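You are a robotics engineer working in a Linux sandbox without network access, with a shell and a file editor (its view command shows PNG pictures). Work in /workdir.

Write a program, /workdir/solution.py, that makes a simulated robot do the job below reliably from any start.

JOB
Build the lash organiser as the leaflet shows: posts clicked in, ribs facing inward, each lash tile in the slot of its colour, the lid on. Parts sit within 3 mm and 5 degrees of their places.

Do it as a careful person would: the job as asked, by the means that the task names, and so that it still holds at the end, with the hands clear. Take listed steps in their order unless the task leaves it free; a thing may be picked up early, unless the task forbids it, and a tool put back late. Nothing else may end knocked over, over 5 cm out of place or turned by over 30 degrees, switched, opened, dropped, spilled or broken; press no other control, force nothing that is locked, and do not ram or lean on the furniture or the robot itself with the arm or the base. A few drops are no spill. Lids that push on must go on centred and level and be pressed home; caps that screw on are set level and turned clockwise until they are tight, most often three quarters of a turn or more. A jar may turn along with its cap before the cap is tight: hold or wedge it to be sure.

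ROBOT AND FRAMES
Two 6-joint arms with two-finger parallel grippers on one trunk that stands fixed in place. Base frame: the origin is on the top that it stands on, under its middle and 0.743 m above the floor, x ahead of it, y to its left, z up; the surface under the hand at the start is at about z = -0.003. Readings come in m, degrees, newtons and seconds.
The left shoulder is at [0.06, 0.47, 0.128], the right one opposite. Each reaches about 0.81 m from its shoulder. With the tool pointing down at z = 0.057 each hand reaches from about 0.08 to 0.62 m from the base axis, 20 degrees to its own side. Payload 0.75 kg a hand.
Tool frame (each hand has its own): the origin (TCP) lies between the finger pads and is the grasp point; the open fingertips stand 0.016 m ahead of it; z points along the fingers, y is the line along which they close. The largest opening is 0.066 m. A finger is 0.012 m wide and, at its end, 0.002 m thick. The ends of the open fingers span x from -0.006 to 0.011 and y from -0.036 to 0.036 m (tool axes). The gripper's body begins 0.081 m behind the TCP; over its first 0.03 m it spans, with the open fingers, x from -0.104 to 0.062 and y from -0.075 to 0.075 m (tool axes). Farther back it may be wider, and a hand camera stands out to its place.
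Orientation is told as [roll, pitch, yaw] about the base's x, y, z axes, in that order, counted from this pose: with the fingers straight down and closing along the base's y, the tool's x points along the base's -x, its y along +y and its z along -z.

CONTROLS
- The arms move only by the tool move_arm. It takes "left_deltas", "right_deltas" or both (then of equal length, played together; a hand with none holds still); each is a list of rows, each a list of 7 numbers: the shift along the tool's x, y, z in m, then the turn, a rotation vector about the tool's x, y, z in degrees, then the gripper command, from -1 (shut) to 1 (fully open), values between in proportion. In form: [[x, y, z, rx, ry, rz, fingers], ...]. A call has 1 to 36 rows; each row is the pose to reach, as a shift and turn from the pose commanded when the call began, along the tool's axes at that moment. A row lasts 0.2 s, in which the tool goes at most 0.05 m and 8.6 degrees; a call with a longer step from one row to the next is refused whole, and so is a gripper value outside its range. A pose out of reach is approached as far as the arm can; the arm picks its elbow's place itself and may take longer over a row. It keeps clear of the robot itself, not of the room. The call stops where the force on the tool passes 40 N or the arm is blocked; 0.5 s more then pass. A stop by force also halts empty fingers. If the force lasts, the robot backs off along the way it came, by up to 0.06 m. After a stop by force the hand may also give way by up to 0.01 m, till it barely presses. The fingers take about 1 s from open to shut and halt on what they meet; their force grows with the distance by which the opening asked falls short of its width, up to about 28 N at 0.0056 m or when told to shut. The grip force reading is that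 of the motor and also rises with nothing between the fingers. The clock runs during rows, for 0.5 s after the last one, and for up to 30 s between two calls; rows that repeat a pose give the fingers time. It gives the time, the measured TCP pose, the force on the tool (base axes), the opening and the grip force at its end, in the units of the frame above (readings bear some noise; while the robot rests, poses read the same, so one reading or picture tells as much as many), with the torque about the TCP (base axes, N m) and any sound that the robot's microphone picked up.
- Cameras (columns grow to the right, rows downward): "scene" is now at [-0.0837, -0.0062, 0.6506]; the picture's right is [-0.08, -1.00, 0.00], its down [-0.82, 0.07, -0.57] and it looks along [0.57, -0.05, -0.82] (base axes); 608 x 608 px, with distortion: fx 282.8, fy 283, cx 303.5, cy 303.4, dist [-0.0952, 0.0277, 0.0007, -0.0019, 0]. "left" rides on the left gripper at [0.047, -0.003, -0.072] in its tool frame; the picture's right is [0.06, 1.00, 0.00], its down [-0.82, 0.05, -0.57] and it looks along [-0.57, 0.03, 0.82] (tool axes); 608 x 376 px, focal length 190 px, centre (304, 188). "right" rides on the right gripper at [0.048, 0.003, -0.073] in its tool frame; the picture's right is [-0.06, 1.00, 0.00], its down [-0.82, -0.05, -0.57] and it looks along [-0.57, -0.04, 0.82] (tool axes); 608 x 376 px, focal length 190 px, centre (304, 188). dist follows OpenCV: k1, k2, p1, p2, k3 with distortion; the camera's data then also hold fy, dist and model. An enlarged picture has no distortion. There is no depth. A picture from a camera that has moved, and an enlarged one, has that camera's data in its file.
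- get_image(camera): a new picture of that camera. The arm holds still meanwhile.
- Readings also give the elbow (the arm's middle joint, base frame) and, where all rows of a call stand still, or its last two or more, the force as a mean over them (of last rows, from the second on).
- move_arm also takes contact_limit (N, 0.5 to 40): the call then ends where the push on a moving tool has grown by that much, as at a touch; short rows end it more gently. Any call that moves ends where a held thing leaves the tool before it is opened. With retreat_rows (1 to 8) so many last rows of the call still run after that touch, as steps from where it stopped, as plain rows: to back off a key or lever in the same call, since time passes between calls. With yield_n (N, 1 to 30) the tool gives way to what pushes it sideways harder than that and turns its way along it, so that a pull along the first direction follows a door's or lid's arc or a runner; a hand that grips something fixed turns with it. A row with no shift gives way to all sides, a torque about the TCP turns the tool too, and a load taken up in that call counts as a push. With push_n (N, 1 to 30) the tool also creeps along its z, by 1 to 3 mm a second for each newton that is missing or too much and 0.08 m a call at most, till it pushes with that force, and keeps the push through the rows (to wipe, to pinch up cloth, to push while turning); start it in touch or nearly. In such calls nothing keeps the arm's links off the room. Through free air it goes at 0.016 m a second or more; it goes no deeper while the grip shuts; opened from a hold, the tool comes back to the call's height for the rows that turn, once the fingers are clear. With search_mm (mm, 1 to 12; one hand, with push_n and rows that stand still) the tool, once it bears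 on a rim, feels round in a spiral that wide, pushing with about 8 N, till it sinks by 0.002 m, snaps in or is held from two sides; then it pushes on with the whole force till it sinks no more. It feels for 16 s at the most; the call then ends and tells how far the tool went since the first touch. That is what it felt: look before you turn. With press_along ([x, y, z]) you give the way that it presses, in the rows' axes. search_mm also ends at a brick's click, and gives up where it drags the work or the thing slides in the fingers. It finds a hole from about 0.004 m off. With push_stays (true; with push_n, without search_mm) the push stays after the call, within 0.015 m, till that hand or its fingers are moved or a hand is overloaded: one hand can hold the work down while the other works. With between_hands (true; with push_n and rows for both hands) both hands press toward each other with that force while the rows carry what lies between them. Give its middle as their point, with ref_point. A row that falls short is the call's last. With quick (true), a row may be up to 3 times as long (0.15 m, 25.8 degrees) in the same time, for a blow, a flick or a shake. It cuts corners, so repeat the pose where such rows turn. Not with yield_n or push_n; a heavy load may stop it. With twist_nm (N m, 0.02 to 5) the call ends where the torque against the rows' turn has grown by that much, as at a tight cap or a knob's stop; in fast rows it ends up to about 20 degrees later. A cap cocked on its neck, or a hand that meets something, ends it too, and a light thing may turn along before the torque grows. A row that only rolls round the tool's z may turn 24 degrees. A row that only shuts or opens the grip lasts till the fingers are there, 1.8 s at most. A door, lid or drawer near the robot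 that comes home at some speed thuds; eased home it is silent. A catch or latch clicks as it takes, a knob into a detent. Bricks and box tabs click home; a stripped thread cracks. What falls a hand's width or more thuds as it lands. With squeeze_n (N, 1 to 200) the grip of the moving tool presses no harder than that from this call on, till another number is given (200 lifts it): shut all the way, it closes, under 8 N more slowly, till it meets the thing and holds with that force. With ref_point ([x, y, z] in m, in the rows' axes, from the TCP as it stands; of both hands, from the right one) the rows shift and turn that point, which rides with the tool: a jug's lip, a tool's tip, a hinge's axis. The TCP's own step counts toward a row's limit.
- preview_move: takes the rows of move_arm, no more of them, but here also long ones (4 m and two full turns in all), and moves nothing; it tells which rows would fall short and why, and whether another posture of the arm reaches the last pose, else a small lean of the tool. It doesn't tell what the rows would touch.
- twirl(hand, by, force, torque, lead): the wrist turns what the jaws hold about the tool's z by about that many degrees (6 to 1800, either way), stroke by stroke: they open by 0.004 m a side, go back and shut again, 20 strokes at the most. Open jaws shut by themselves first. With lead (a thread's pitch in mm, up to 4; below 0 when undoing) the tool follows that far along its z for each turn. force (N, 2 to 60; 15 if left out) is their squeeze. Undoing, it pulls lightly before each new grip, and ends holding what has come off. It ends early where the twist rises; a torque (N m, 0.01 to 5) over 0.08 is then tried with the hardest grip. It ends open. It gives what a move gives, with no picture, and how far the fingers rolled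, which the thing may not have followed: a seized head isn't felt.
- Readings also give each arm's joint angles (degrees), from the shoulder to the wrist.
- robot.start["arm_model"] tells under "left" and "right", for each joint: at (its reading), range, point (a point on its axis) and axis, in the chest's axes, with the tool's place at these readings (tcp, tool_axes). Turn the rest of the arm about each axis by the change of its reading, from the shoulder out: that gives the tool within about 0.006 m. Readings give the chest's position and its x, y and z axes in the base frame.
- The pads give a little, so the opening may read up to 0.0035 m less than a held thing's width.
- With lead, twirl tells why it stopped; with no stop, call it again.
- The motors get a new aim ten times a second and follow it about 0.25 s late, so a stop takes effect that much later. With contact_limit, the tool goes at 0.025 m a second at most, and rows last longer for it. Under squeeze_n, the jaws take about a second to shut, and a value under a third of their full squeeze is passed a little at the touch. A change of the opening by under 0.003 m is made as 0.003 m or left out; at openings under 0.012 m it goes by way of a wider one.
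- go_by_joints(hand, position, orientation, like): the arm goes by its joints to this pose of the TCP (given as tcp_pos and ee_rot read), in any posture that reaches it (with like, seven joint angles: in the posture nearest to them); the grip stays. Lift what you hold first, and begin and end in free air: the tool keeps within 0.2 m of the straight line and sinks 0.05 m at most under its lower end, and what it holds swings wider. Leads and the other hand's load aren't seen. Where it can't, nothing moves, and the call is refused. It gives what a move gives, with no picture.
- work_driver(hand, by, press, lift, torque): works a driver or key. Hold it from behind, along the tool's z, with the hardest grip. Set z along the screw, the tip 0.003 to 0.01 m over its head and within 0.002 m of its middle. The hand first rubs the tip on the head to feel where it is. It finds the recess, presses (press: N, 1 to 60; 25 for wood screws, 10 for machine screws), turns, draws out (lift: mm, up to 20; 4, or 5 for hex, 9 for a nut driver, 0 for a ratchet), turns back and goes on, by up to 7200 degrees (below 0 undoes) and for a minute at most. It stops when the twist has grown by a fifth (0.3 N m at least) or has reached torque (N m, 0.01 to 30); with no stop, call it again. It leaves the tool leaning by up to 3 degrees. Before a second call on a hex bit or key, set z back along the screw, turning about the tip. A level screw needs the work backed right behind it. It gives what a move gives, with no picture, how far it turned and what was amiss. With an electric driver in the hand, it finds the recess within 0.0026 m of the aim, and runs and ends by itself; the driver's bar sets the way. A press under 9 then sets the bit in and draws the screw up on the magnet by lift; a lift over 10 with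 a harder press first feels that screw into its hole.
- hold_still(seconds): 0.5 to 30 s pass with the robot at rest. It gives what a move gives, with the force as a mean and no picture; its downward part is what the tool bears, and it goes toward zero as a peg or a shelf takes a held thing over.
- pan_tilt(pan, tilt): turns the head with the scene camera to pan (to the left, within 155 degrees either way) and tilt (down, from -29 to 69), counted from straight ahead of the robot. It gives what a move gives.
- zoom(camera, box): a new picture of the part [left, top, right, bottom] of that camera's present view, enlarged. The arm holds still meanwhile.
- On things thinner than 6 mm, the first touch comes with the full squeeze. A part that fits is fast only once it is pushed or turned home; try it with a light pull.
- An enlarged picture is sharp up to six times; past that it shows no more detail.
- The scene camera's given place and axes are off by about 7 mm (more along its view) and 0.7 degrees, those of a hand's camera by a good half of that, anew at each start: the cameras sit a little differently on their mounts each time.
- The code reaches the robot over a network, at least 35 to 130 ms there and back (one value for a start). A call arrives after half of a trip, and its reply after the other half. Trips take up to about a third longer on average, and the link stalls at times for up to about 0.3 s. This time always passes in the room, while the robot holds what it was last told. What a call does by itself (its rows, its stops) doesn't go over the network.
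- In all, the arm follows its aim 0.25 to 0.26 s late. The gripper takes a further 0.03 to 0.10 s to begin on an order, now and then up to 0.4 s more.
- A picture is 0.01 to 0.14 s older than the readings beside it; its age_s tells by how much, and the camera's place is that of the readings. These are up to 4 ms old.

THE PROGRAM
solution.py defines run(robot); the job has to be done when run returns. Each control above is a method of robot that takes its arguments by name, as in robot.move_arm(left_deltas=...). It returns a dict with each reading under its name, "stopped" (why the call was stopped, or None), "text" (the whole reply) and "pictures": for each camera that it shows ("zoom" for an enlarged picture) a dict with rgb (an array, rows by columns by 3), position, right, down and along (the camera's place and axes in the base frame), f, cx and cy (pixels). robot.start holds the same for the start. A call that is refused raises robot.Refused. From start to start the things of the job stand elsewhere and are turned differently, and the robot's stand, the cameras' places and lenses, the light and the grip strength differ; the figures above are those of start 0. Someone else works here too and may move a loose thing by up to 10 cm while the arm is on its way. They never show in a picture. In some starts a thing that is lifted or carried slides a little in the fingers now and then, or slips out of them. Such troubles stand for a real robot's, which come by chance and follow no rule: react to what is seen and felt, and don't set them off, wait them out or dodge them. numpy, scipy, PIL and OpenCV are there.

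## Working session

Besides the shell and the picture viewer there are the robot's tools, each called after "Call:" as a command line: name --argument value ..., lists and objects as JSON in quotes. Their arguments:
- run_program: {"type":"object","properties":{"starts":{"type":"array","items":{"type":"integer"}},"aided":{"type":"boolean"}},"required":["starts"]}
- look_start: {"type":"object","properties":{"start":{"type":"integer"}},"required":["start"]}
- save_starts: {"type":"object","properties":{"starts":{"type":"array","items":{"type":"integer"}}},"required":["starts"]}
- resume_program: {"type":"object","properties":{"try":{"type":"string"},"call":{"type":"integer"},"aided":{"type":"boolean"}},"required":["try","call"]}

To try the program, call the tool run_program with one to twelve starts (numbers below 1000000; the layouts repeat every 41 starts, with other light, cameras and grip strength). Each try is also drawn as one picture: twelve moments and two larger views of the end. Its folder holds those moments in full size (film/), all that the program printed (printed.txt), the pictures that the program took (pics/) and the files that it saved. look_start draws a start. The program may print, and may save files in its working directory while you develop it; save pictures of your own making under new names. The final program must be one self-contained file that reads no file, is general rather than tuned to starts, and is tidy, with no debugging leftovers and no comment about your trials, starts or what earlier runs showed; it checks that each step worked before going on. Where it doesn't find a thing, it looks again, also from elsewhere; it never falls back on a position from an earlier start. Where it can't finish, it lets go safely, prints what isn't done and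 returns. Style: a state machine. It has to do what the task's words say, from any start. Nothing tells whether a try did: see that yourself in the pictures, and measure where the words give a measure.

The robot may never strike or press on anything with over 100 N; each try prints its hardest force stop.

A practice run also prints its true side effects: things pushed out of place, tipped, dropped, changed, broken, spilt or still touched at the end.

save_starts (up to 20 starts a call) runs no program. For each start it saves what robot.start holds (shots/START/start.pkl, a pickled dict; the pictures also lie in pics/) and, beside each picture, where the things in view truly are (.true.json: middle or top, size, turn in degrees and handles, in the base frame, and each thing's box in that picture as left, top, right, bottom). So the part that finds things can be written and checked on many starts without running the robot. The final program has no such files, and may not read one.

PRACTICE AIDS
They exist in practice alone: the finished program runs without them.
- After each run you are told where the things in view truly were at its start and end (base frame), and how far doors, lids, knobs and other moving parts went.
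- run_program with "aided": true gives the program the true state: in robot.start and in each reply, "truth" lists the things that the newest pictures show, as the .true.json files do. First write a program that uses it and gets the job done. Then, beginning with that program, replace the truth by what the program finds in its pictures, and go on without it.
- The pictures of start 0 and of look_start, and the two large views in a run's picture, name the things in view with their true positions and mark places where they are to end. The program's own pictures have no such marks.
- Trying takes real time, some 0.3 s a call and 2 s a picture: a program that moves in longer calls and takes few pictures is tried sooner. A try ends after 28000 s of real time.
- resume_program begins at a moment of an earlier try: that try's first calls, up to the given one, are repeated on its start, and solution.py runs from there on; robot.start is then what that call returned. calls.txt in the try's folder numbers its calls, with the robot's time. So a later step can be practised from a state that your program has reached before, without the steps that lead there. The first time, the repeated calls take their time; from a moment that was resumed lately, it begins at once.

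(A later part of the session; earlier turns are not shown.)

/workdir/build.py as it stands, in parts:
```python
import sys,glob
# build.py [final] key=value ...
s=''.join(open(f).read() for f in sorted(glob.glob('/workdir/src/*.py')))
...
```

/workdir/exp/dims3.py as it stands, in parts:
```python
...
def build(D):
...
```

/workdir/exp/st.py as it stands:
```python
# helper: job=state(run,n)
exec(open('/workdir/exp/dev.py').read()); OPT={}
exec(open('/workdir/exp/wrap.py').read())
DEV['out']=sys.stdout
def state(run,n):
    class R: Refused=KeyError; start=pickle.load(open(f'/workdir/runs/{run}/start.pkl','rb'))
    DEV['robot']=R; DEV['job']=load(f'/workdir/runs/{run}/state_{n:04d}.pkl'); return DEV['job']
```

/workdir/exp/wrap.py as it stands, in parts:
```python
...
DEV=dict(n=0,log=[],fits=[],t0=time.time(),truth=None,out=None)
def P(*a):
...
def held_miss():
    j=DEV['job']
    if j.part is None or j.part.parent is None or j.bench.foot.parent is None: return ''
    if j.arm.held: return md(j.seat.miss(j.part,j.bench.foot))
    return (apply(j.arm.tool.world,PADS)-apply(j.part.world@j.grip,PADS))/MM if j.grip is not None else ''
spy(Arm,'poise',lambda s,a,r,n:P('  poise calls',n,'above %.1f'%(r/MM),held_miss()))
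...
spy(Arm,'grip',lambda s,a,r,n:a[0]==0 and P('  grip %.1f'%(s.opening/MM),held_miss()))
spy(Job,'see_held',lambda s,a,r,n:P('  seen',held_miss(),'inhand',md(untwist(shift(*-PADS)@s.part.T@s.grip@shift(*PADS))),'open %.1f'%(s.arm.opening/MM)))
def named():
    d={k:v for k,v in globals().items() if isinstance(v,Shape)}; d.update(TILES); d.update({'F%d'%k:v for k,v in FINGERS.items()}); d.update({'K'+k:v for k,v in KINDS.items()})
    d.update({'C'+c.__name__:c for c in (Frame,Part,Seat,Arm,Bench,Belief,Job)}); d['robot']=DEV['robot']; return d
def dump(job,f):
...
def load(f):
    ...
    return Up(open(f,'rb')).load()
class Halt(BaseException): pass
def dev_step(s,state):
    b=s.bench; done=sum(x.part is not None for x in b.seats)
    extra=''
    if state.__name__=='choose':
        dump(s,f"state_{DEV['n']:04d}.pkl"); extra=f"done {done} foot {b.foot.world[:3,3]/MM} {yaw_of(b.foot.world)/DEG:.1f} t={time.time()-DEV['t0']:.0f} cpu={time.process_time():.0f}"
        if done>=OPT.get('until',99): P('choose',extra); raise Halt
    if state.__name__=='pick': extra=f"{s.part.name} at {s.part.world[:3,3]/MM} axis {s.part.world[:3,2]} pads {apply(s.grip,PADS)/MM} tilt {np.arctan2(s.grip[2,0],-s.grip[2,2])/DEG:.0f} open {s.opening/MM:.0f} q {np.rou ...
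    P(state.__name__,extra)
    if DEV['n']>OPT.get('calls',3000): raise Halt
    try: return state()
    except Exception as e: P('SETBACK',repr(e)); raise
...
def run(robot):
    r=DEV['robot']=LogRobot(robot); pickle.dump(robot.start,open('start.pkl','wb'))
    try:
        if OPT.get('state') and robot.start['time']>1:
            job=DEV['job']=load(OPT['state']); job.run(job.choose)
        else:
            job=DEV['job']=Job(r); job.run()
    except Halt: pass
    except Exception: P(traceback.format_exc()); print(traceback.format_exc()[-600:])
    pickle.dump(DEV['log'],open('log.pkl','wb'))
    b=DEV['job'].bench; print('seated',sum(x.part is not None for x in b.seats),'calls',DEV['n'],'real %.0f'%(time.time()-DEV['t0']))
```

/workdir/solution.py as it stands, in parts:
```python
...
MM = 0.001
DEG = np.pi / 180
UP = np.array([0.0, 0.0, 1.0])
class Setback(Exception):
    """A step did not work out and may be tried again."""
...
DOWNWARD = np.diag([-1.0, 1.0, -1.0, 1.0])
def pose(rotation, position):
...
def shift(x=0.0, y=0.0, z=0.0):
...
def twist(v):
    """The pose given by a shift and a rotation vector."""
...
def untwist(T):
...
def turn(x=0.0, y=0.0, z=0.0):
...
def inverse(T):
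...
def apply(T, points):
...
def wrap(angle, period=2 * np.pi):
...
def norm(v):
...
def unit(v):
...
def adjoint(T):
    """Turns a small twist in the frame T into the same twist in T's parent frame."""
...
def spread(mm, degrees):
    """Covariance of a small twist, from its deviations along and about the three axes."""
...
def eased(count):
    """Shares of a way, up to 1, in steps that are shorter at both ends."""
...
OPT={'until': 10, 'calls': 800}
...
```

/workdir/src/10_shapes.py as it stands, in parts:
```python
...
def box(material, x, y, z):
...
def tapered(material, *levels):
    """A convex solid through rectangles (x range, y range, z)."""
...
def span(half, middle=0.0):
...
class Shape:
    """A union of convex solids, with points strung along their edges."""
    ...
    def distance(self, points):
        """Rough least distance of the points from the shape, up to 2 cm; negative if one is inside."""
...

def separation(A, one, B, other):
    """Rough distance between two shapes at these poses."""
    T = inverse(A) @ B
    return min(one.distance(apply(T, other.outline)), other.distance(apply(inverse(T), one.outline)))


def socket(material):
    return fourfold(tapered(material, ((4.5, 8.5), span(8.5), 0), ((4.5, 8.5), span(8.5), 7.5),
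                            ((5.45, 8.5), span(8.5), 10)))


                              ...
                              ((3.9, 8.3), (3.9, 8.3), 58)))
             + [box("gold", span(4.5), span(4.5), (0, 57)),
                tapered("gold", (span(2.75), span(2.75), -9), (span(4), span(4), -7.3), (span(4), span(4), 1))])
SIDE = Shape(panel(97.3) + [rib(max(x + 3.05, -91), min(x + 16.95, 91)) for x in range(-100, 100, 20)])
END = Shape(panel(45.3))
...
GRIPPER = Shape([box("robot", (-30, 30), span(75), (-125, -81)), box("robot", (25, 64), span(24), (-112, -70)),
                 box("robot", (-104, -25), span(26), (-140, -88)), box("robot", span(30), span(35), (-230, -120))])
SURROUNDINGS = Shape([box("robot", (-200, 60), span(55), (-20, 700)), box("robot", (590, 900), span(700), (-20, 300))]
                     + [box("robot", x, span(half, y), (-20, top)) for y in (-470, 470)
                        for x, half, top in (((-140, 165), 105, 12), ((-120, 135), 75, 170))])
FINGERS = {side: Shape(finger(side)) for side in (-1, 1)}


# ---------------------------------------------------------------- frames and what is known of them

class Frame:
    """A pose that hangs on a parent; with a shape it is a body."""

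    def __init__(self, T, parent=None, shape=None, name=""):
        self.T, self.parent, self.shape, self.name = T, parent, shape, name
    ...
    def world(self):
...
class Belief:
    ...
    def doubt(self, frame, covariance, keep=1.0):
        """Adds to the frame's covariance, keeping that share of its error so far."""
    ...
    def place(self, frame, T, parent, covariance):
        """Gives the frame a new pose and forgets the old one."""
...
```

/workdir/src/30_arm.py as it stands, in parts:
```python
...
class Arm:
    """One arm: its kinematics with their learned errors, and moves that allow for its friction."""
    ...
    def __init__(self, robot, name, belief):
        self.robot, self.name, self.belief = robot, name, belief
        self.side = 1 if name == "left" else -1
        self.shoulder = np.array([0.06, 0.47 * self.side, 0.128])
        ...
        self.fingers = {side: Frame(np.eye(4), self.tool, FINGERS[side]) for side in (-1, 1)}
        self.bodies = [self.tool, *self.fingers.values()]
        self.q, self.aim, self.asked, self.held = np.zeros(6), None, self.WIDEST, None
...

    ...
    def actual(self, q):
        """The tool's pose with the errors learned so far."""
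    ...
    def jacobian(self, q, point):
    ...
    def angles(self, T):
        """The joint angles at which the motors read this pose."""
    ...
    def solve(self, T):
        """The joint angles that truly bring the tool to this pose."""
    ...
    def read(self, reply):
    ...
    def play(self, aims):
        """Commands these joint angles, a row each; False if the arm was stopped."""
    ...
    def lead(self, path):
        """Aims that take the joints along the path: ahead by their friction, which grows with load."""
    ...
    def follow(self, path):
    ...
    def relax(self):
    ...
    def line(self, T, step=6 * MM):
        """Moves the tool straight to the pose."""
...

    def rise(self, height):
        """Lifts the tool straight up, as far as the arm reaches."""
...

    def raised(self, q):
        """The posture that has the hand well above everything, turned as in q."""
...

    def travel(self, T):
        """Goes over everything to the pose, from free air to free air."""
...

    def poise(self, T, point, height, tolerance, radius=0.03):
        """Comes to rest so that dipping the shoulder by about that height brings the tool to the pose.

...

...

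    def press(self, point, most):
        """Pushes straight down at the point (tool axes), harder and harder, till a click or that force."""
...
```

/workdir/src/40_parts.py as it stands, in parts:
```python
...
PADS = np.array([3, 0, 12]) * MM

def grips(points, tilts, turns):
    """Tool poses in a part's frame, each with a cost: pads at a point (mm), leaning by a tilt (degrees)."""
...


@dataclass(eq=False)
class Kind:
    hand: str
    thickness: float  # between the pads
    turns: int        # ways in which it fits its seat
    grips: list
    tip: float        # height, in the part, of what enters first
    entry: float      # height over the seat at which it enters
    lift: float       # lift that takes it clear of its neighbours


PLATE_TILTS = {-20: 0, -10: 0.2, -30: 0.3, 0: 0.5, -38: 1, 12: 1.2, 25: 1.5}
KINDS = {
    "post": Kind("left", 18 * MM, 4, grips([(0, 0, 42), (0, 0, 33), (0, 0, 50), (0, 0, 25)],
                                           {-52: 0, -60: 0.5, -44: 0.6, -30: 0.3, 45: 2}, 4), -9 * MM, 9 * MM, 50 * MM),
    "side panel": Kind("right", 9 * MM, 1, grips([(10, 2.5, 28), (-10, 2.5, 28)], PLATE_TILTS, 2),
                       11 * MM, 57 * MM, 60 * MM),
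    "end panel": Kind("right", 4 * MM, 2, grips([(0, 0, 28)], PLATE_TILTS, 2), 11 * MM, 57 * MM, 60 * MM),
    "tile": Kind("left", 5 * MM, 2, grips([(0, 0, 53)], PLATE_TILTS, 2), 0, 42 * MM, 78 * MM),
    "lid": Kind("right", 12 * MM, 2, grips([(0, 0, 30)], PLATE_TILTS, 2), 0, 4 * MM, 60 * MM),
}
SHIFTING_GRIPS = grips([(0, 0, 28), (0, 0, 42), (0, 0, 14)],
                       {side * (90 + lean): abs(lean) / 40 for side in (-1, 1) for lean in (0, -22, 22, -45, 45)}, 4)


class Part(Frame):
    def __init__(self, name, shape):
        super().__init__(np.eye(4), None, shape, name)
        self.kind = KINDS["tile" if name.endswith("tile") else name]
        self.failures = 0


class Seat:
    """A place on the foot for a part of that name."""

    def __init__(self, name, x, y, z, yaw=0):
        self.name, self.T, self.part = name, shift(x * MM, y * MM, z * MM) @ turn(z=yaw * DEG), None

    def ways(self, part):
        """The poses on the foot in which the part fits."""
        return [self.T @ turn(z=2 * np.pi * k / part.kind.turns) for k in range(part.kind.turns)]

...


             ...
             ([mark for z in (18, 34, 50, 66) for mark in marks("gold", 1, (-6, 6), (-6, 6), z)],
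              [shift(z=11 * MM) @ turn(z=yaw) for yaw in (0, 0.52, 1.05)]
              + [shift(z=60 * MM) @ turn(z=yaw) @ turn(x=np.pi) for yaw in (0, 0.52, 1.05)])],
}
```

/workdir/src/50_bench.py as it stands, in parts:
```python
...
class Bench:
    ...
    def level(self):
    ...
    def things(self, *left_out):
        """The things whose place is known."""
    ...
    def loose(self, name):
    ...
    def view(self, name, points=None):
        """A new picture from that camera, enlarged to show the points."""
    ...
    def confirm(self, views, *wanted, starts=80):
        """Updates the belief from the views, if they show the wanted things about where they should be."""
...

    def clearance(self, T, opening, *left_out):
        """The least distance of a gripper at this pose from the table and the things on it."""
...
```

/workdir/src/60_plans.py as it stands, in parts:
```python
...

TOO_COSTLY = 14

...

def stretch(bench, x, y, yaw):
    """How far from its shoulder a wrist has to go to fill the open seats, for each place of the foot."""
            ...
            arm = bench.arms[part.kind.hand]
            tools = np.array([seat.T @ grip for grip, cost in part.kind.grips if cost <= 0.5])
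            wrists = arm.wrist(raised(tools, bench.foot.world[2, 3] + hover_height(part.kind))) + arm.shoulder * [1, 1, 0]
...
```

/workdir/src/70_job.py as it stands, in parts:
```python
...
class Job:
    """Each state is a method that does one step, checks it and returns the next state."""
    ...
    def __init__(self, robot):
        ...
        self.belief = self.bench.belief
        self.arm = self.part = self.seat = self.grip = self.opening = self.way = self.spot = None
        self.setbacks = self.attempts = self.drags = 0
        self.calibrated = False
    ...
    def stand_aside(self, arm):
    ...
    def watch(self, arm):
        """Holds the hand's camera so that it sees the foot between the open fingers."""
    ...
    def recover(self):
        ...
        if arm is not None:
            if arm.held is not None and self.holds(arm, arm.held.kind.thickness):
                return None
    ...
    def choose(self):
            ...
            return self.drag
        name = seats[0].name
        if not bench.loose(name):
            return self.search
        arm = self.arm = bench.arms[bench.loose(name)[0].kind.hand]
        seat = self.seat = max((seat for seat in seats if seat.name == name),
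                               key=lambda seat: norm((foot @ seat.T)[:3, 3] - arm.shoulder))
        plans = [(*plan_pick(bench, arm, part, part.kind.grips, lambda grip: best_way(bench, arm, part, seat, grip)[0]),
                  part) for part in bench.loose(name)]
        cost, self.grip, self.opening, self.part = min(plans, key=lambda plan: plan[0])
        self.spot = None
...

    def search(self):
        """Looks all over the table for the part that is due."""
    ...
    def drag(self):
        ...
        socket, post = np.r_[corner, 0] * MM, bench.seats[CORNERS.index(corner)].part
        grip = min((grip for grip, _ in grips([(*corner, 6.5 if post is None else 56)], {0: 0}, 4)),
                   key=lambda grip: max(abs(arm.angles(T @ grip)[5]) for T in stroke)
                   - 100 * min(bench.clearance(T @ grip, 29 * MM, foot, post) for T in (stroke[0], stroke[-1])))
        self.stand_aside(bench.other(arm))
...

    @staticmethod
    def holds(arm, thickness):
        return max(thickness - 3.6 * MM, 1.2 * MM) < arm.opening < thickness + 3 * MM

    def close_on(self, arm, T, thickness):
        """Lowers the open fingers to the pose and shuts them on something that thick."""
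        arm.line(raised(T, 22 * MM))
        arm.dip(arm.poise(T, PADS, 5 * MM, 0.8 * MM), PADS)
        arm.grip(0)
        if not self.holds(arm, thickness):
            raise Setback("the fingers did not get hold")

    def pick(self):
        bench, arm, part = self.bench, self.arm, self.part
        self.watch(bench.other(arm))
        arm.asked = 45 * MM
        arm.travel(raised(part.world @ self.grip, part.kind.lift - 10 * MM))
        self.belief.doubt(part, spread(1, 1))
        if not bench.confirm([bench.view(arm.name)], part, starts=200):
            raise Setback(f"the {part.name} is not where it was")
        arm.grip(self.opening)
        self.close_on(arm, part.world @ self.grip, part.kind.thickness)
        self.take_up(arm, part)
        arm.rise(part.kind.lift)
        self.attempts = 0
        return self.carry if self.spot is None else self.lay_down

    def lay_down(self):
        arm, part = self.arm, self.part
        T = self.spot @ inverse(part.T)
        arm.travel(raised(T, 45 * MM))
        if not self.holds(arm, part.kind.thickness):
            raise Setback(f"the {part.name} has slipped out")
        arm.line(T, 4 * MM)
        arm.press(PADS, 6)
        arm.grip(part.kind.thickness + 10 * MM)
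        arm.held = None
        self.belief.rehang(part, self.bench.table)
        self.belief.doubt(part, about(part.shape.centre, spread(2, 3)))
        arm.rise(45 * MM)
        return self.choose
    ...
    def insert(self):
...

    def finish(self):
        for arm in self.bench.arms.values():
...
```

```bash
cd /workdir && python3 - <<'E'
def sub(f,*pairs):
    s=open(f).read()
    for a,b in zip(pairs[::2],pairs[1::2]):
        assert a in s,(f,a); s=s.replace(a,b)
    open(f,'w').write(s)
def cut(f,a,b,new):
    s=open(f).read(); i=s.index(a); j=s.index(b,i) if b else len(s); open(f,'w').write(s[:i]+new+s[j:])
import inspect
open('exp/ed.py','w').write('''def sub(f,*pairs):
    f='/workdir/'+f; s=open(f).read()
    for a,b in zip(pairs[::2],pairs[1::2]):
        assert a in s,(f,a); s=s.replace(a,b)
    open(f,'w').write(s)
def cut(f,a,b,new):
    f='/workdir/'+f; s=open(f).read(); i=s.index(a); j=s.index(b,i) if b else len(s); open(f,'w').write(s[:i]+new+s[j:])
''')
sub('src/10_shapes.py','box("gold", span(4.5), span(4.5), (0, 57)),\n                tapered("gold", (span(2.75), span(2.75), -9), (span(4), span(4), -7.3), (span(4), span(4), 1))',
 'tapered("gold", (span(2.75), span(2.75), -9), (span(4), span(4), -7.3), (span(4), span(4), 58))',
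 '(0, 7)','(0, 6.5)','97.3','97.4','45.3','45.4','x + 3.05','x + 3.1','x + 16.95','x + 16.9',
 'box("robot", span(30), span(35), (-230, -120))])','box("robot", span(36), span(38), (-230, -120))])\nFOREARM = Shape([box("robot", span(52), span(52), (-40, 345))])')

f='src/30_arm.py'
sub(f,"self.bodies = [self.tool, *self.fingers.values()]","self.bodies = [Frame(np.eye(4), self.errors[2], FOREARM), self.tool, *self.fingers.values()]")
cut(f,"    def rise(","    def raised(",'''    def rise(self, height, way=UP):
        """Lifts the tool in a straight line, as far as the arm reaches."""
        wrist = self.wrist(self.reading)
        room = np.sqrt(max((self.REACH + 4 * MM) ** 2 - norm(np.cross(wrist, way)) ** 2, 0)) - wrist @ way
        return self.line(shift(*way * max(min(height, room), 0)) @ self.tool.world, 8 * MM)

''')
cut(f,"    def poise(","    def press(",'''    def steer(self, T, point):
        """How wrist and shoulder alone bring the point (tool axes) to where the pose has it.

        Gives the wrist's change, the depth of the shoulder's dip and the tilt that is left.
        """
        tool = self.tool.world
        miss = np.r_[apply(T, point) - apply(tool, point), untwist(T @ inverse(tool))[3:]]
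        J = self.jacobian(self.q, apply(self.reading, point))
        change = np.zeros(6)
        change[[1, 3, 4, 5]] = np.linalg.solve(J[[0, 1, 2, 5]][:, [1, 3, 4, 5]], miss[[0, 1, 2, 5]])
        return change * (1 - self.SHOULDER), -change[1] * J[2, 1], norm((miss - J @ change)[3:5])

    def poise(self, T, point, height, tolerance, radius=0.03):
        """Comes to rest so that dipping the shoulder by about that height brings the tool to the pose.

        Every move lands a little off and the big joints stick, so the last millimetres are made by
        the wrist alone, judged within that radius of the point (tool axes) that has to fit.
        """
        hover = self.solve(T)
        hover[1] += height / self.jacobian(hover, apply(T, point))[2, 1]
        owed = np.zeros(6)
        for attempt in range(30):
            wrist, depth, tilt = self.steer(T, point)
            allowance = 1 + attempt / 10
            miss = self.jacobian(self.q, apply(self.reading, point)) @ wrist * [1, 1, 0, 0, 0, radius]
            if not -2.4 * MM < depth - height < 3 * MM or tilt > 0.8 * DEG * allowance:
                self.line(self.actual(hover))
                owed *= 0
            elif norm(miss) > tolerance * allowance:
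                self.play(self.lead([self.q + 0.7 * wrist]) + owed + 0.05 * DEG * (-1) ** attempt * self.SHOULDER)
                owed = np.clip(owed + 0.15 * wrist, -0.3 * DEG, 0.3 * DEG)
            else:
                return depth
        raise Setback(f"the {self.name} hand does not settle")

    def dip(self, depth, point, wrist=None):
        """Lowers the point (tool axes) by the shoulder alone, after that change of the wrist."""
        change = -depth / self.jacobian(self.q, apply(self.reading, point))[2, 1] * self.SHOULDER
        path = [] if wrist is None else [self.q + wrist * share for share in (0.6, 1, 1)]
        start = path[-1] if path else self.q
        return self.follow(path + [start + change * share for share in eased(int(abs(depth) / (2.5 * MM)) + 2)])

''')

f='src/40_parts.py'
cut(f,"def grips(","class Seat:",'''@dataclass(eq=False)
class Grip:
    T: np.ndarray  # the tool's pose in the part's frame
    width: float
    cost: float


def grips(width, points, tilts, turns=2, roll=0, shallow=0):
    """Grips with the pads at the points (mm), leaning by the tilts (degrees, each with its cost)."""
    return [Grip(shift(*np.array(point) * MM) @ turn(x=roll * DEG) @ turn(z=2 * np.pi * k / turns) @ DOWNWARD
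                 @ turn(y=tilt * DEG) @ shift(*-PADS - shallow * MM * UP), width * MM, 0.3 * number + cost + shallow / 8)
            for number, point in enumerate(points) for tilt, cost in tilts.items() for k in range(turns)]


def around(*middles):
    return {middle + lean: abs(lean) / 40 for middle in middles for lean in (0, -22, 22, -45, 45)}


def plate_spares(thickness, half_length, height):
    """Grips for a plate that lies flat, or stands on an end or on its head."""
    x = min(half_length - 14, 50)
    return (grips(height, [(x, -3, height / 2), (-x, -3, height / 2)], around(0), roll=90)
            + grips(height, [(x, 3, height / 2), (-x, 3, height / 2)], around(0), roll=-90)
            + grips(thickness, [(side * x, max(thickness / 2 - 2.5, 0), z) for side in (-1, 1) for z in (11, height - 11)],
                    around(0, 90, 180, 270)))


@dataclass(eq=False)
class Kind:
    hand: str          # the hand on its side of the table
    turns: int         # ways in which it fits its seat
    grips: list        # grips with which it can be put in
    spares: list       # grips from which it has to change hands
    corner: tuple      # the point of it that enters first
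    entry: float       # height over the seat at which that point enters
    lift: float        # lift that takes it clear of its neighbours


POST_TILTS = {-52: 0, -60: 0.5, -44: 0.4, -37: 0.6, -28: 0.3, -18: 0.6, 30: 1.6, 45: 2}
PLATE_TILTS = {-20: 0, -10: 0.2, -30: 0.3, 0: 0.5, -38: 1, 12: 1.2, 25: 1.5}
KINDS = {
    "post": Kind("left", 4, grips(18, [(0, 0, 42), (0, 0, 33), (0, 0, 49), (0, 0, 25)], POST_TILTS, 4),
                 [grip for shallow in (0, 8) for grip in grips(18, [(0, 0, 14), (0, 0, 24), (0, 0, 46)],
                                                               around(-90, 90), 4, shallow=shallow)],
                 (0, 0, -9 * MM), 9 * MM, 50 * MM),
    "side panel": Kind("right", 1, grips(8.5, [(10, 2.25, 28), (-10, 2.25, 28)], PLATE_TILTS),
                       plate_spares(8.5, 97, 42), (97.4 * MM, 0, 11 * MM), 57 * MM, 60 * MM),
    "end panel": Kind("right", 2, grips(4, [(0, 0, 28), (8, 0, 28), (-8, 0, 28)], PLATE_TILTS),
                      plate_spares(4, 45, 42), (45.4 * MM, 0, 11 * MM), 57 * MM, 60 * MM),
    "tile": Kind("left", 2, grips(5, [(0, 0, 53), (8, 0, 53), (-8, 0, 53)], PLATE_TILTS),
                 plate_spares(5, 47, 64), (47 * MM, 0, 0), 42 * MM, 78 * MM),
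    "lid": Kind("right", 2, grips(12, [(0, 0, 30)], PLATE_TILTS), [], (0, 0, 0), 4 * MM, 60 * MM),
}


class Part(Frame):
    def __init__(self, name, shape):
        super().__init__(np.eye(4), None, shape, name)
        self.kind = KINDS["tile" if name.endswith("tile") else name]


''')
sub(f,'''              [shift(z=11 * MM) @ turn(z=yaw) for yaw in (0, 0.52, 1.05)]
              + [shift(z=60 * MM) @ turn(z=yaw) @ turn(x=np.pi) for yaw in (0, 0.52, 1.05)])],''','''              [shift(z=11 * MM) @ turn(z=yaw) for yaw in (0, 0.52, 1.05)])],''')

f='src/50_bench.py'
cut(f,"    def clearance(",None,'''    def clearance(self, solids, *left_out):
        """The least distance of the solids (pose and shape) from the table and the things on it."""
        others = [(thing.world, thing.shape) for thing in self.things(*left_out)] + [(np.eye(4), SURROUNDINGS)]
        lowest = min(apply(T, shape.outline)[:, 2].min() for T, shape in solids) - self.level
        return min(lowest, separation(solids, others))


''')
f='src/10_shapes.py'
cut(f,"def separation(","def socket(",'''def separation(ones, others):
    """Rough distance, up to 2 cm, between two sets of solids (pose and shape)."""
    least = 0.02
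    for (A, one), (B, other) in itertools.product(ones, others):
        T = inverse(A) @ B
        if np.all(np.abs(apply(T, other.centre) - one.centre) < one.half + np.abs(T[:3, :3]) @ other.half + 0.02):
            least = min(least, one.distance(apply(T, other.outline)), other.distance(apply(inverse(T), one.outline)))
    return least


''')
sub(f,'''for side in (-1, 1)}


# ---''','''for side in (-1, 1)}


def hand_at(T, opening):
    """The solids of a gripper with its tool at this pose."""
    return [(T, GRIPPER)] + [(T @ shift(y=side * opening / 2), FINGERS[side]) for side in (-1, 1)]


# ---''')

f='src/60_plans.py'
cut(f,"TOO_COSTLY = 14","def stretch(",'''TOO_COSTLY, HANDOVER_COST = 16, 3


def raised(T, height):
    return shift(z=height) @ T


def way_out(T):
    """The most upward direction in which a tool at this pose can move along its pads."""
    return unit(UP - T[2, 1] * T[:3, 1])


def backed(T, distance):
    return shift(*way_out(T) * distance) @ T


def hover_height(kind):
    return kind.entry + max(kind.corner[2], 0) + 12 * MM


def cheapest(options):
    return min(options, key=lambda option: option[0])


def best_way(bench, arm, part, seat, grip):
    """The strain and the pose on the foot with which the part, so gripped, is best put into its seat."""
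    best = np.inf, None
    for way in seat.ways(part):
        T = bench.foot.world @ way @ grip.T
        strain = max(arm.strain(T), arm.strain(raised(T, hover_height(part.kind))))
        if strain < best[0] and T[2, 2] < -0.4 and bench.clearance(hand_at(T, grip.width + 4 * MM), part) > 0:
            best = strain, way
    return best


def pick_strain(arm, part, T):
    """Strain of taking the part with the tool at T; the fingers have to close level and point down."""
    if T[2, 2] > -0.55 or abs(T[2, 1]) > 0.75:
        return np.inf
    return max(arm.strain(T), arm.strain(backed(T, part.kind.lift - 10 * MM)))


def best_opening(bench, part, grip):
    """The cost of the crowding around the fingers, and the opening that keeps it least.

    Loose posts may be nudged aside if need be; nothing else may be touched.
    """
    options = []
    for opening in {min(grip.width + 2 * gap * MM, Arm.WIDEST) for gap in (6, 4, 2.5)}:
        hand = hand_at(part.world @ grip.T, opening)
        room = bench.clearance(hand, part) / MM
        firm_room = room if room > 2 else bench.clearance(hand, part, *bench.loose("post")) / MM
        narrowness = 6 - (opening - grip.width) / (2 * MM)
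        options.append((2 * max(2 - firm_room, 0) ** 2 + 0.7 * max(3 - room, 0) + 0.03 * narrowness ** 2, opening))
    return min(options)


def second_grips(bench, taker, part, seat, grip):
    """Grips, the best first, with which the other hand can take the part over; those that suit the seat lead."""
    holder = hand_at(grip.T, grip.width + 8 * MM)
    seating = [other for other in part.kind.grips if other.T[:3, 2] @ grip.T[:3, 2] < 0.35]
    spares = [other for other in part.kind.spares if other.T[:3, 2] @ grip.T[:3, 2] < 0 and other.width < 20 * MM]
    for other in sorted(seating, key=lambda other: other.cost) + spares:
        if separation(holder, hand_at(other.T, other.width + 12 * MM) + hand_at(other.T, other.width)) > 6 * MM:
            strain = best_way(bench, taker, part, seat, other)[0] if other in seating else 2 * HANDOVER_COST
            if strain < 2 or other in spares:
                yield strain + other.cost, other


def plan_handover(bench, giver, part, seat, grip):
    """The other hand's grip, and the part's pose in the air while it changes hands."""
    taker = bench.other(giver)
    for _, other in itertools.islice(second_grips(bench, taker, part, seat, grip), 8):
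        pointing = [[0, -giver.side, -1], [0, -taker.side, -1]]
        facing = Rotation.align_vectors(pointing, [grip.T[:3, 2], other.T[:3, 2] + 0.01 * other.T[:3, 1]])[0]
        options = []
        for x, roll, pitch, yaw in itertools.product((0.26, 0.34), (0, -20, 20), (0, -25, 25), (0, -25, 25)):
            T = (shift(x, 0, 0.19) @ turn(roll * DEG, pitch * DEG, yaw * DEG) @ pose(facing.as_matrix(), 0)
                 @ shift(*-apply(other.T, PADS)))
            options.append((sum(arm.strain(T @ G @ shift(z=-back)) for arm, G in ((giver, grip.T), (taker, other.T))
                                for back in (0, 0.09)) + (abs(roll) + abs(pitch) + abs(yaw)) / 100, T))
        strain, T = cheapest(options)
        if strain < 5:
            return other, T
    raise Setback(f"the {part.name} cannot change hands")


def plan_pick(bench, seat):
    """The loose part, arm, grip and opening with which the seat is best filled."""
    options = [(grip.cost + pick_strain(arm, part, part.world @ grip.T) + HANDOVER_COST * (not direct), direct, part, arm, grip)
               for part in bench.loose(seat.name) for arm in bench.arms.values() for direct in (True, False)
               for grip in part.kind.grips + ([] if direct else part.kind.spares)]
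    best = TOO_COSTLY, None
    for cost, direct, part, arm, grip in sorted(options, key=lambda option: option[0]):
        if cost >= best[0] - 0.2:
            break
        crowding, opening = best_opening(bench, part, grip)
        if cost + crowding < best[0] - 0.2:
            onward = (best_way(bench, arm, part, seat, grip) if direct
                      else next(second_grips(bench, bench.other(arm), part, seat, grip), [np.inf]))[0]
            best = cheapest([best, (cost + crowding + onward, (part, arm, grip, opening))])
    if best[1] is None:
        raise Setback(f"there is no way to take the {seat.name}")
    return best[1]


''')
sub(f,"[seat.T @ grip for grip, cost in part.kind.grips if cost <= 0.5]","[seat.T @ grip.T for grip in part.kind.grips if grip.cost <= 0.5]")

f='src/70_job.py'
cut(f,"        name = seats[0].name\n        if not bench.loose(name)","    def search(",'''        name = seats[0].name
        if not bench.loose(name):
            return self.search
        shoulder = bench.arms[bench.loose(name)[0].kind.hand].shoulder
        self.seat = max((seat for seat in seats if seat.name == name), key=lambda seat: norm((foot @ seat.T)[:3, 3] - shoulder))
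        self.part, self.arm, self.grip, self.opening = plan_pick(bench, self.seat)
        return self.pick

''')
sub(f,"self.way = self.spot = None","self.way = None","self.attempts = self.drags = 0","self.attempts = self.handovers = self.drags = 0",
"(grip for grip, _ in grips([(*corner, 6.5","(grip.T for grip in grips(17, [(*corner, 6.5",
"bench.clearance(T @ grip, 29 * MM, foot, post)","bench.clearance(hand_at(T @ grip, 29 * MM), foot, post)",
"self.holds(arm, arm.held.kind.thickness)","self.holds(arm, self.grip.width)")
cut(f,"    @staticmethod\n    def holds(","    def finish(",'''    @staticmethod
    def holds(arm, width):
        return max(width - 3.6 * MM, 1.2 * MM) < arm.opening < width + 1.5 * MM

    def close_on(self, arm, T, width):
        """Lowers the open fingers to the pose and shuts them on something that wide."""
        arm.line(backed(T, 22 * MM))
        arm.dip(arm.poise(T, PADS, 6 * MM, np.clip((arm.opening - width) / 7, 0.3 * MM, 0.9 * MM)), PADS)
        arm.grip(0)
        if not self.holds(arm, width):
            raise Setback("the fingers did not get hold")

    def pick(self):
        bench, arm, part = self.bench, self.arm, self.part
        self.watch(bench.other(arm))
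        arm.asked = max(45 * MM, self.opening)
        arm.travel(backed(part.world @ self.grip.T, part.kind.lift - 10 * MM))
        self.belief.doubt(part, spread(1, 1))
        if not bench.confirm([bench.view(arm.name)], part, starts=200):
            raise Setback(f"the {part.name} is not where it was")
        arm.grip(self.opening)
        self.close_on(arm, part.world @ self.grip.T, self.grip.width)
        self.take_up()
        arm.rise(part.kind.lift, way_out(arm.tool.world))
        self.attempts = self.handovers = 0
        return self.carry

    def hand_over(self):
        """Passes the part to the other hand, in the air over the foot."""
        bench, giver, part = self.bench, self.arm, self.part
        taker = bench.other(giver)
        self.handovers += 1
        if self.handovers > 3:
            raise Setback(f"no grip on the {part.name} suits its seat")
        grip, T = plan_handover(bench, giver, part, self.seat, self.present_grip())
        self.stand_aside(taker)
        giver.travel(T @ inverse(part.T))
        taker.asked = 45 * MM
        taker.travel(T @ grip.T @ shift(z=-90 * MM))
        for back in (35 * MM, 0):
            self.see_held()
            taker.grip(grip.width + 12 * MM + back / 2)
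            taker.line(part.world @ grip.T @ shift(z=-back))
        taker.grip(0)
        if not self.holds(taker, grip.width):
            self.withdraw(taker)
            return self.hand_over
        giver.held, self.arm, self.grip = None, taker, grip
        self.take_up()
        self.withdraw(giver)
        return self.carry

    def withdraw(self, arm):
        arm.grip(max(arm.opening, self.grip.width) + 10 * MM)
        arm.line(arm.tool.world @ shift(z=-90 * MM), 10 * MM)
        self.watch(arm)

    def take_up(self):
        """Notes that the part now lies flat between the pads."""
        arm, part = self.arm, self.part
        miss = untwist(shift(*-PADS) @ inverse(arm.tool.world) @ part.world @ self.grip.T @ shift(*PADS))
        held = shift(*PADS) @ twist(miss * [1, 0, 1, 0, 1, 0]) @ shift(*-PADS) @ inverse(self.grip.T)
        self.belief.place(part, held, arm.tool, spread(0, 0))
        arm.held = part
        self.allow_slip(1, 1)

    def present_grip(self):
        return Grip(inverse(self.part.T), self.grip.width, 0)

    def allow_slip(self, mm, degrees):
        pads = adjoint(inverse(self.part.T) @ shift(*PADS))
        self.belief.doubt(self.part, pads @ spread([mm, 0.2, mm], [0.7, degrees, 0.7]) @ pads.T)

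    def check_held(self):
        if not self.holds(self.arm, self.grip.width):
            raise Setback(f"the {self.part.name} has slipped out")

    def see_held(self, *also):
        """Looks from all three cameras at the held part and, if that is given too, at the foot."""
        bench, arm, part = self.bench, self.arm, self.part
        self.check_held()
        points = np.vstack([apply(T, part.shape.outline) for T in [part.world] + [foot.world @ self.way for foot in also]])
        views = [bench.view(arm.name, points if part.name == "post" else None), bench.view("scene", points),
                 bench.view(bench.other(arm).name, points)]
        for mm, degrees in ((1.5, 2), (6, 10)):
            self.allow_slip(mm, degrees)
            self.belief.doubt(bench.foot, spread([mm / 2, mm / 2, 0], [0, 0, degrees / 6]))
            if bench.confirm(views, part, *also, starts=300):
                return
        raise Setback(f"the {part.name} or the foot is not where it should be")

    # Putting it in.

    def tool_for(self, height, lean=0.0, outward=0.0):
        """The tool's pose that has the part's leading corner that high over its place, the other one higher by lean."""
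        corner = np.array(self.corner)
        T = shift(*corner) @ shift(np.sign(corner[0]) * outward) @ turn(y=lean and lean / (2 * corner[0])) @ shift(*-corner)
        return raised(self.bench.foot.world @ self.way, height) @ T @ inverse(self.part.T)

    def depth(self, corner):
        """How far that corner of the part has entered."""
        return self.part.kind.entry + corner[2] - apply(inverse(self.bench.foot.world @ self.way) @ self.part.world, corner)[2]

    def carry(self):
        """Brings the part over its seat."""
        arm, part = self.arm, self.part
        self.check_held()
        self.way = best_way(self.bench, arm, part, self.seat, self.present_grip())[1]
        if self.way is None:
            return self.hand_over
        self.corner = part.kind.corner
        arm.travel(self.tool_for(hover_height(part.kind) + 10 * MM))
        self.see_held(self.bench.foot)
        return self.enter

    def enter(self):
        """Lowers the part into the mouth of its seat. A plate goes corner first, then against that end, then level."""
        arm, part, kind = self.arm, self.part, self.part.kind
        lean = 7 * MM * (kind.corner[0] > 0)
        nearer_end = np.sign(apply(inverse(part.world), arm.shoulder)[0])
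        self.corner, trailing = (np.array(kind.corner) * [end, 1, 1] for end in (nearer_end, -nearer_end))
        self.attempts += 1
        point = apply(part.T, self.corner)
        arm.line(self.tool_for(hover_height(kind) - 2 * MM, lean))
        arm.poise(self.tool_for(kind.entry, lean, -0.9 * MM), point, hover_height(kind) - kind.entry - 8 * MM,
                  0.6 * MM, 1.5 * part.shape.half[0])
        wanted = 3 * MM if lean else 5 * MM
        for _ in range(3):
            if self.depth(self.corner) < wanted - 1.6 * MM:
                arm.dip(wanted - self.depth(self.corner), point)
        if lean:
            point = apply(part.T, trailing)
            wrist, depth, _ = arm.steer(self.tool_for(kind.entry - lean, lean, 1.2 * MM), point)
            arm.dip(depth + 4 * MM, point, wrist)
            arm.relax()
            self.see_held(self.bench.foot)
        return self.push_down if min(self.depth(self.corner), self.depth(trailing)) > wanted - 2 * MM else self.back_out

    def push_down(self):
        arm, part = self.arm, self.part
        if part.kind.entry > 10 * MM:
            arm.line(self.tool_for(part.kind.entry - 16 * MM), 4 * MM)
            arm.line(self.tool_for(0), 5 * MM)
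        part.clicked = arm.press(apply(part.T, (0, 0, 0)), 30 if part.name == "post" else 8)
        self.see_held(self.bench.foot)
        miss = self.seat.miss(part, self.bench.foot)
        return self.release if norm(miss[:3]) < 2 * MM and norm(miss[3:]) < 3 * DEG else self.back_out

    def back_out(self):
        """Lifts the part clear of the seat for another try."""
        part = self.part
        deepest = max(self.depth(self.corner * [end, 1, 1]) for end in (-1, 1))
        self.arm.rise(deepest + hover_height(part.kind) - part.kind.entry + 5 * MM)
        if self.attempts > 4:
            raise Setback(f"the {part.name} does not go in")
        return self.carry

    def release(self):
        arm, part = self.arm, self.part
        arm.grip(self.grip.width + 7 * MM)
        arm.held, self.seat.part = None, part
        self.belief.place(part, self.way, self.bench.foot, spread(0.5, 0.6))
        arm.rise(40 * MM)
        return self.choose

''')
f='exp/wrap.py'
sub(f,"apply(j.part.world@j.grip,PADS)","apply(j.part.world@j.grip.T,PADS)","s.part.T@s.grip@shift","s.part.T@s.grip.T@shift",
"pads {apply(s.grip,PADS)/MM} tilt {np.arctan2(s.grip[2,0],-s.grip[2,2])/DEG:.0f} open {s.opening/MM:.0f} q {np.round(s.arm.angles(s.part.world@s.grip)/DEG)}",
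"{s.arm.name} {gs(s.grip)} open {s.opening/MM:.0f} q {np.round(s.arm.angles(s.part.world@s.grip.T)/DEG)}",
"(Frame,Part,","(Grip,Frame,Part,","class Halt","def gs(g): return f\"pads {apply(g.T,PADS)/MM} tilt {np.arctan2(g.T[2,0],-g.T[2,2])/DEG:.0f}\"\nclass Halt",
"    P(state.__name__,extra)","    if state.__name__=='carry' and s.handovers: extra='after handover '+gs(s.grip)\n    P(state.__name__,extra)",
"    try:\n        if OPT.get('state')","    OPT.update(min(OPT.get('per',[])+[(None,{})],key=lambda p:0.012 if p[0] is None else norm(np.array(robot.start['left_tcp_pos']+robot.start['right_tcp_pos'])-p[0]))[1])\n    try:\n        if OPT.get('state')",
"job=DEV['job']=Job(r); job.run()","job=DEV['job']=Job(r)\n            if OPT.get('first'): b=job.bench; k=OPT['first']; b.seats.insert(0,b.seats.pop(k)); b.seats[0].T[2,3]+=0.0; job.drags=99\n            job.run()",
"    if DEV['n']>OPT.get('calls',3000)","    if state.__name__==OPT.get('halt'): raise Halt\n    if DEV['n']>OPT.get('calls',3000)")
open('build.py','w').write('''import sys,glob,pickle
# build.py [final] key=value ... N:key=value (for layout N only)
s=''.join(open(f).read() for f in sorted(glob.glob('/workdir/src/*.py')))
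if 'final' not in sys.argv:
    opt={}; per={}
    for a in sys.argv[1:]:
        k,v=a.split('=',1); v=int(v) if v.isdigit() else v
        if ':' in k: per.setdefault(k.split(':')[0],{})[k.split(':')[1]]=v
        else: opt[k]=v
    st=lambda n:pickle.load(open(f'/workdir/shots/{n}/start.pkl','rb'))
    opt['per']=[(list(st(n)['left_tcp_pos'])+list(st(n)['right_tcp_pos']),o) for n,o in per.items()]
    s+=f'\\nOPT={opt!r}\\n'+open('/workdir/exp/wrap.py').read()
open('/workdir/solution.py','w').write(s); compile(s,'solution.py','exec'); print(len(s.split('\\n')),'lines')
''')
E
cat > /tmp/a.py <<'E'
exec(open('/workdir/exp/st.py').read())
print(type(pickle.load(open('/workdir/shots/0/start.pkl','rb'))['left_tcp_pos']))
for run,n in (('011_start1',55),('011_start0',82),('011_start6',53),('011_start12',56),('011_start3',57)):
    j=state(run,n); b=j.bench; print(run); j.drags=9
    for k in range(18):
        t=time.time()
        try: j.choose()
        except Setback as e: print(e); break
        p,a,g=j.part,j.arm,j.grip; s=f'  {p.name} {a.name} {gs(g)} {j.opening/MM:.0f}'
        for _ in range(3):
            st,w=best_way(b,a,p,j.seat,g)
            if w is not None: break
            g0=g; g,T=plan_handover(b,a,p,j.seat,g); s+=f' q{np.round(a.angles(T@g0.T)/DEG)}'; a=b.other(a); s+=f' -> {gs(g)} q{np.round(a.angles(T@g.T)/DEG)}'
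        if k<4 or st>1.2 or '->' in s: print(s,'%.1f'%st,'%.1fs'%(time.time()-t))
        j.seat.part=p; p.parent=b.foot; p.T=w
E
python3 /tmp/a.py
```

```text
<class 'list'>
011_start1
  post left pads [ 0.  0. 42.] tilt -52 30 0.3 0.3s
  post left pads [ 0.  0. 42.] tilt -52 30 0.4 0.6s
  post left pads [-8.  0. 14.] tilt -90 23 q[-59.   1. 107. -37.  37.   2.] -> pads [ 0.  0. 42.] tilt -52 q[58.  6. 99. 35. 40. 37.] 0.2 1.5s
  post left pads [-8.  0. 14.] tilt -90 30 q[-59.   1. 107. -37.  37.   2.] -> pads [ 0.  0. 42.] tilt -52 q[58.  6. 99. 35. 40. 37.] 0.2 1.4s
  end panel right pads [31.  0. 31.] tilt 45 16 q[ 56.   1. 103.  32.  44. 129.] -> pads [ 0.  0. 28.] tilt -38 q[-59.   7.  96. -30.  44.  47.] 0.7 2.3s
011_start0
  post left pads [ 0.  0. 42.] tilt -44 30 0.5 0.9s
  post left pads [ 0.  0. 14.] tilt 90 30 q[ -44.   20.   82.  -47.   68. -146.] -> pads [ 0.  0. 42.] tilt -52 q[57. 10. 95. 11. 32. 75.] 0.3 0.9s
  post left pads [ 0.  0. 25.] tilt -52 23 0.3 0.7s
  post left pads [ 0.  0. 14.] tilt 90 30 q[ -44.   20.   82.  -47.   68. -146.] -> pads [ 0.  0. 42.] tilt -52 q[57. 10. 95. 11. 32. 75.] 0.4 0.3s
011_start6
  post left pads [ 0.  0. 33.] tilt -60 30 0.6 0.5s
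  post left pads [ 0.  0. 14.] tilt -90 30 q[-60.   3. 106. -37.  36.   2.] -> pads [ 0.  0. 42.] tilt -52 q[58.  6. 99. 35. 40. 37.] 0.2 0.6s
  post left pads [ 0.  0. 14.] tilt -90 23 q[-60.   3. 106. -37.  36.   2.] -> pads [ 0.  0. 42.] tilt -52 q[58.  6. 99. 35. 40. 37.] 0.3 0.5s
  post left pads [-8.  0. 46.] tilt 90 23 q[-40.  17. 102. -93.  54. -90.] -> pads [ 0.  0. 25.] tilt -60 q[ 41.  17. 104.  96.  53. -94.] 1.7 0.8s
011_start12
  post left pads [ 0.  0. 42.] tilt -37 30 0.2 0.5s
  post left pads [ 0.  0. 14.] tilt 90 30 q[ -44.   20.   82.  -47.   68. -146.] -> pads [ 0.  0. 42.] tilt -52 q[57. 10. 95. 11. 32. 75.] 0.3 0.8s
  post left pads [ 0.  0. 33.] tilt -60 26 0.4 0.4s
  post left pads [-8.  0. 14.] tilt 90 30 q[ -43.   19.   82.  -46.   69. -146.] -> pads [ 0.  0. 42.] tilt -52 q[57. 10. 95. 11. 32. 75.] 0.6 1.1s
011_start3
  post left pads [ 0.  0. 42.] tilt -52 30 0.3 0.2s
  post left pads [ 0.  0. 42.] tilt -52 30 0.4 0.5s
  post left pads [ 0.  0. 14.] tilt -90 30 q[-60.   3. 106. -37.  36.   2.] -> pads [ 0.  0. 42.] tilt -52 q[58.  6. 99. 35. 40. 37.] 0.2 0.5s
  post left pads [ 0.  0. 24.] tilt 90 30 q[ -44.   22.   79.  -46.   69. -148.] -> pads [ 0.  0. 42.] tilt -52 q[57. 10. 95. 11. 32. 75.] 0.3 0.1s
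```

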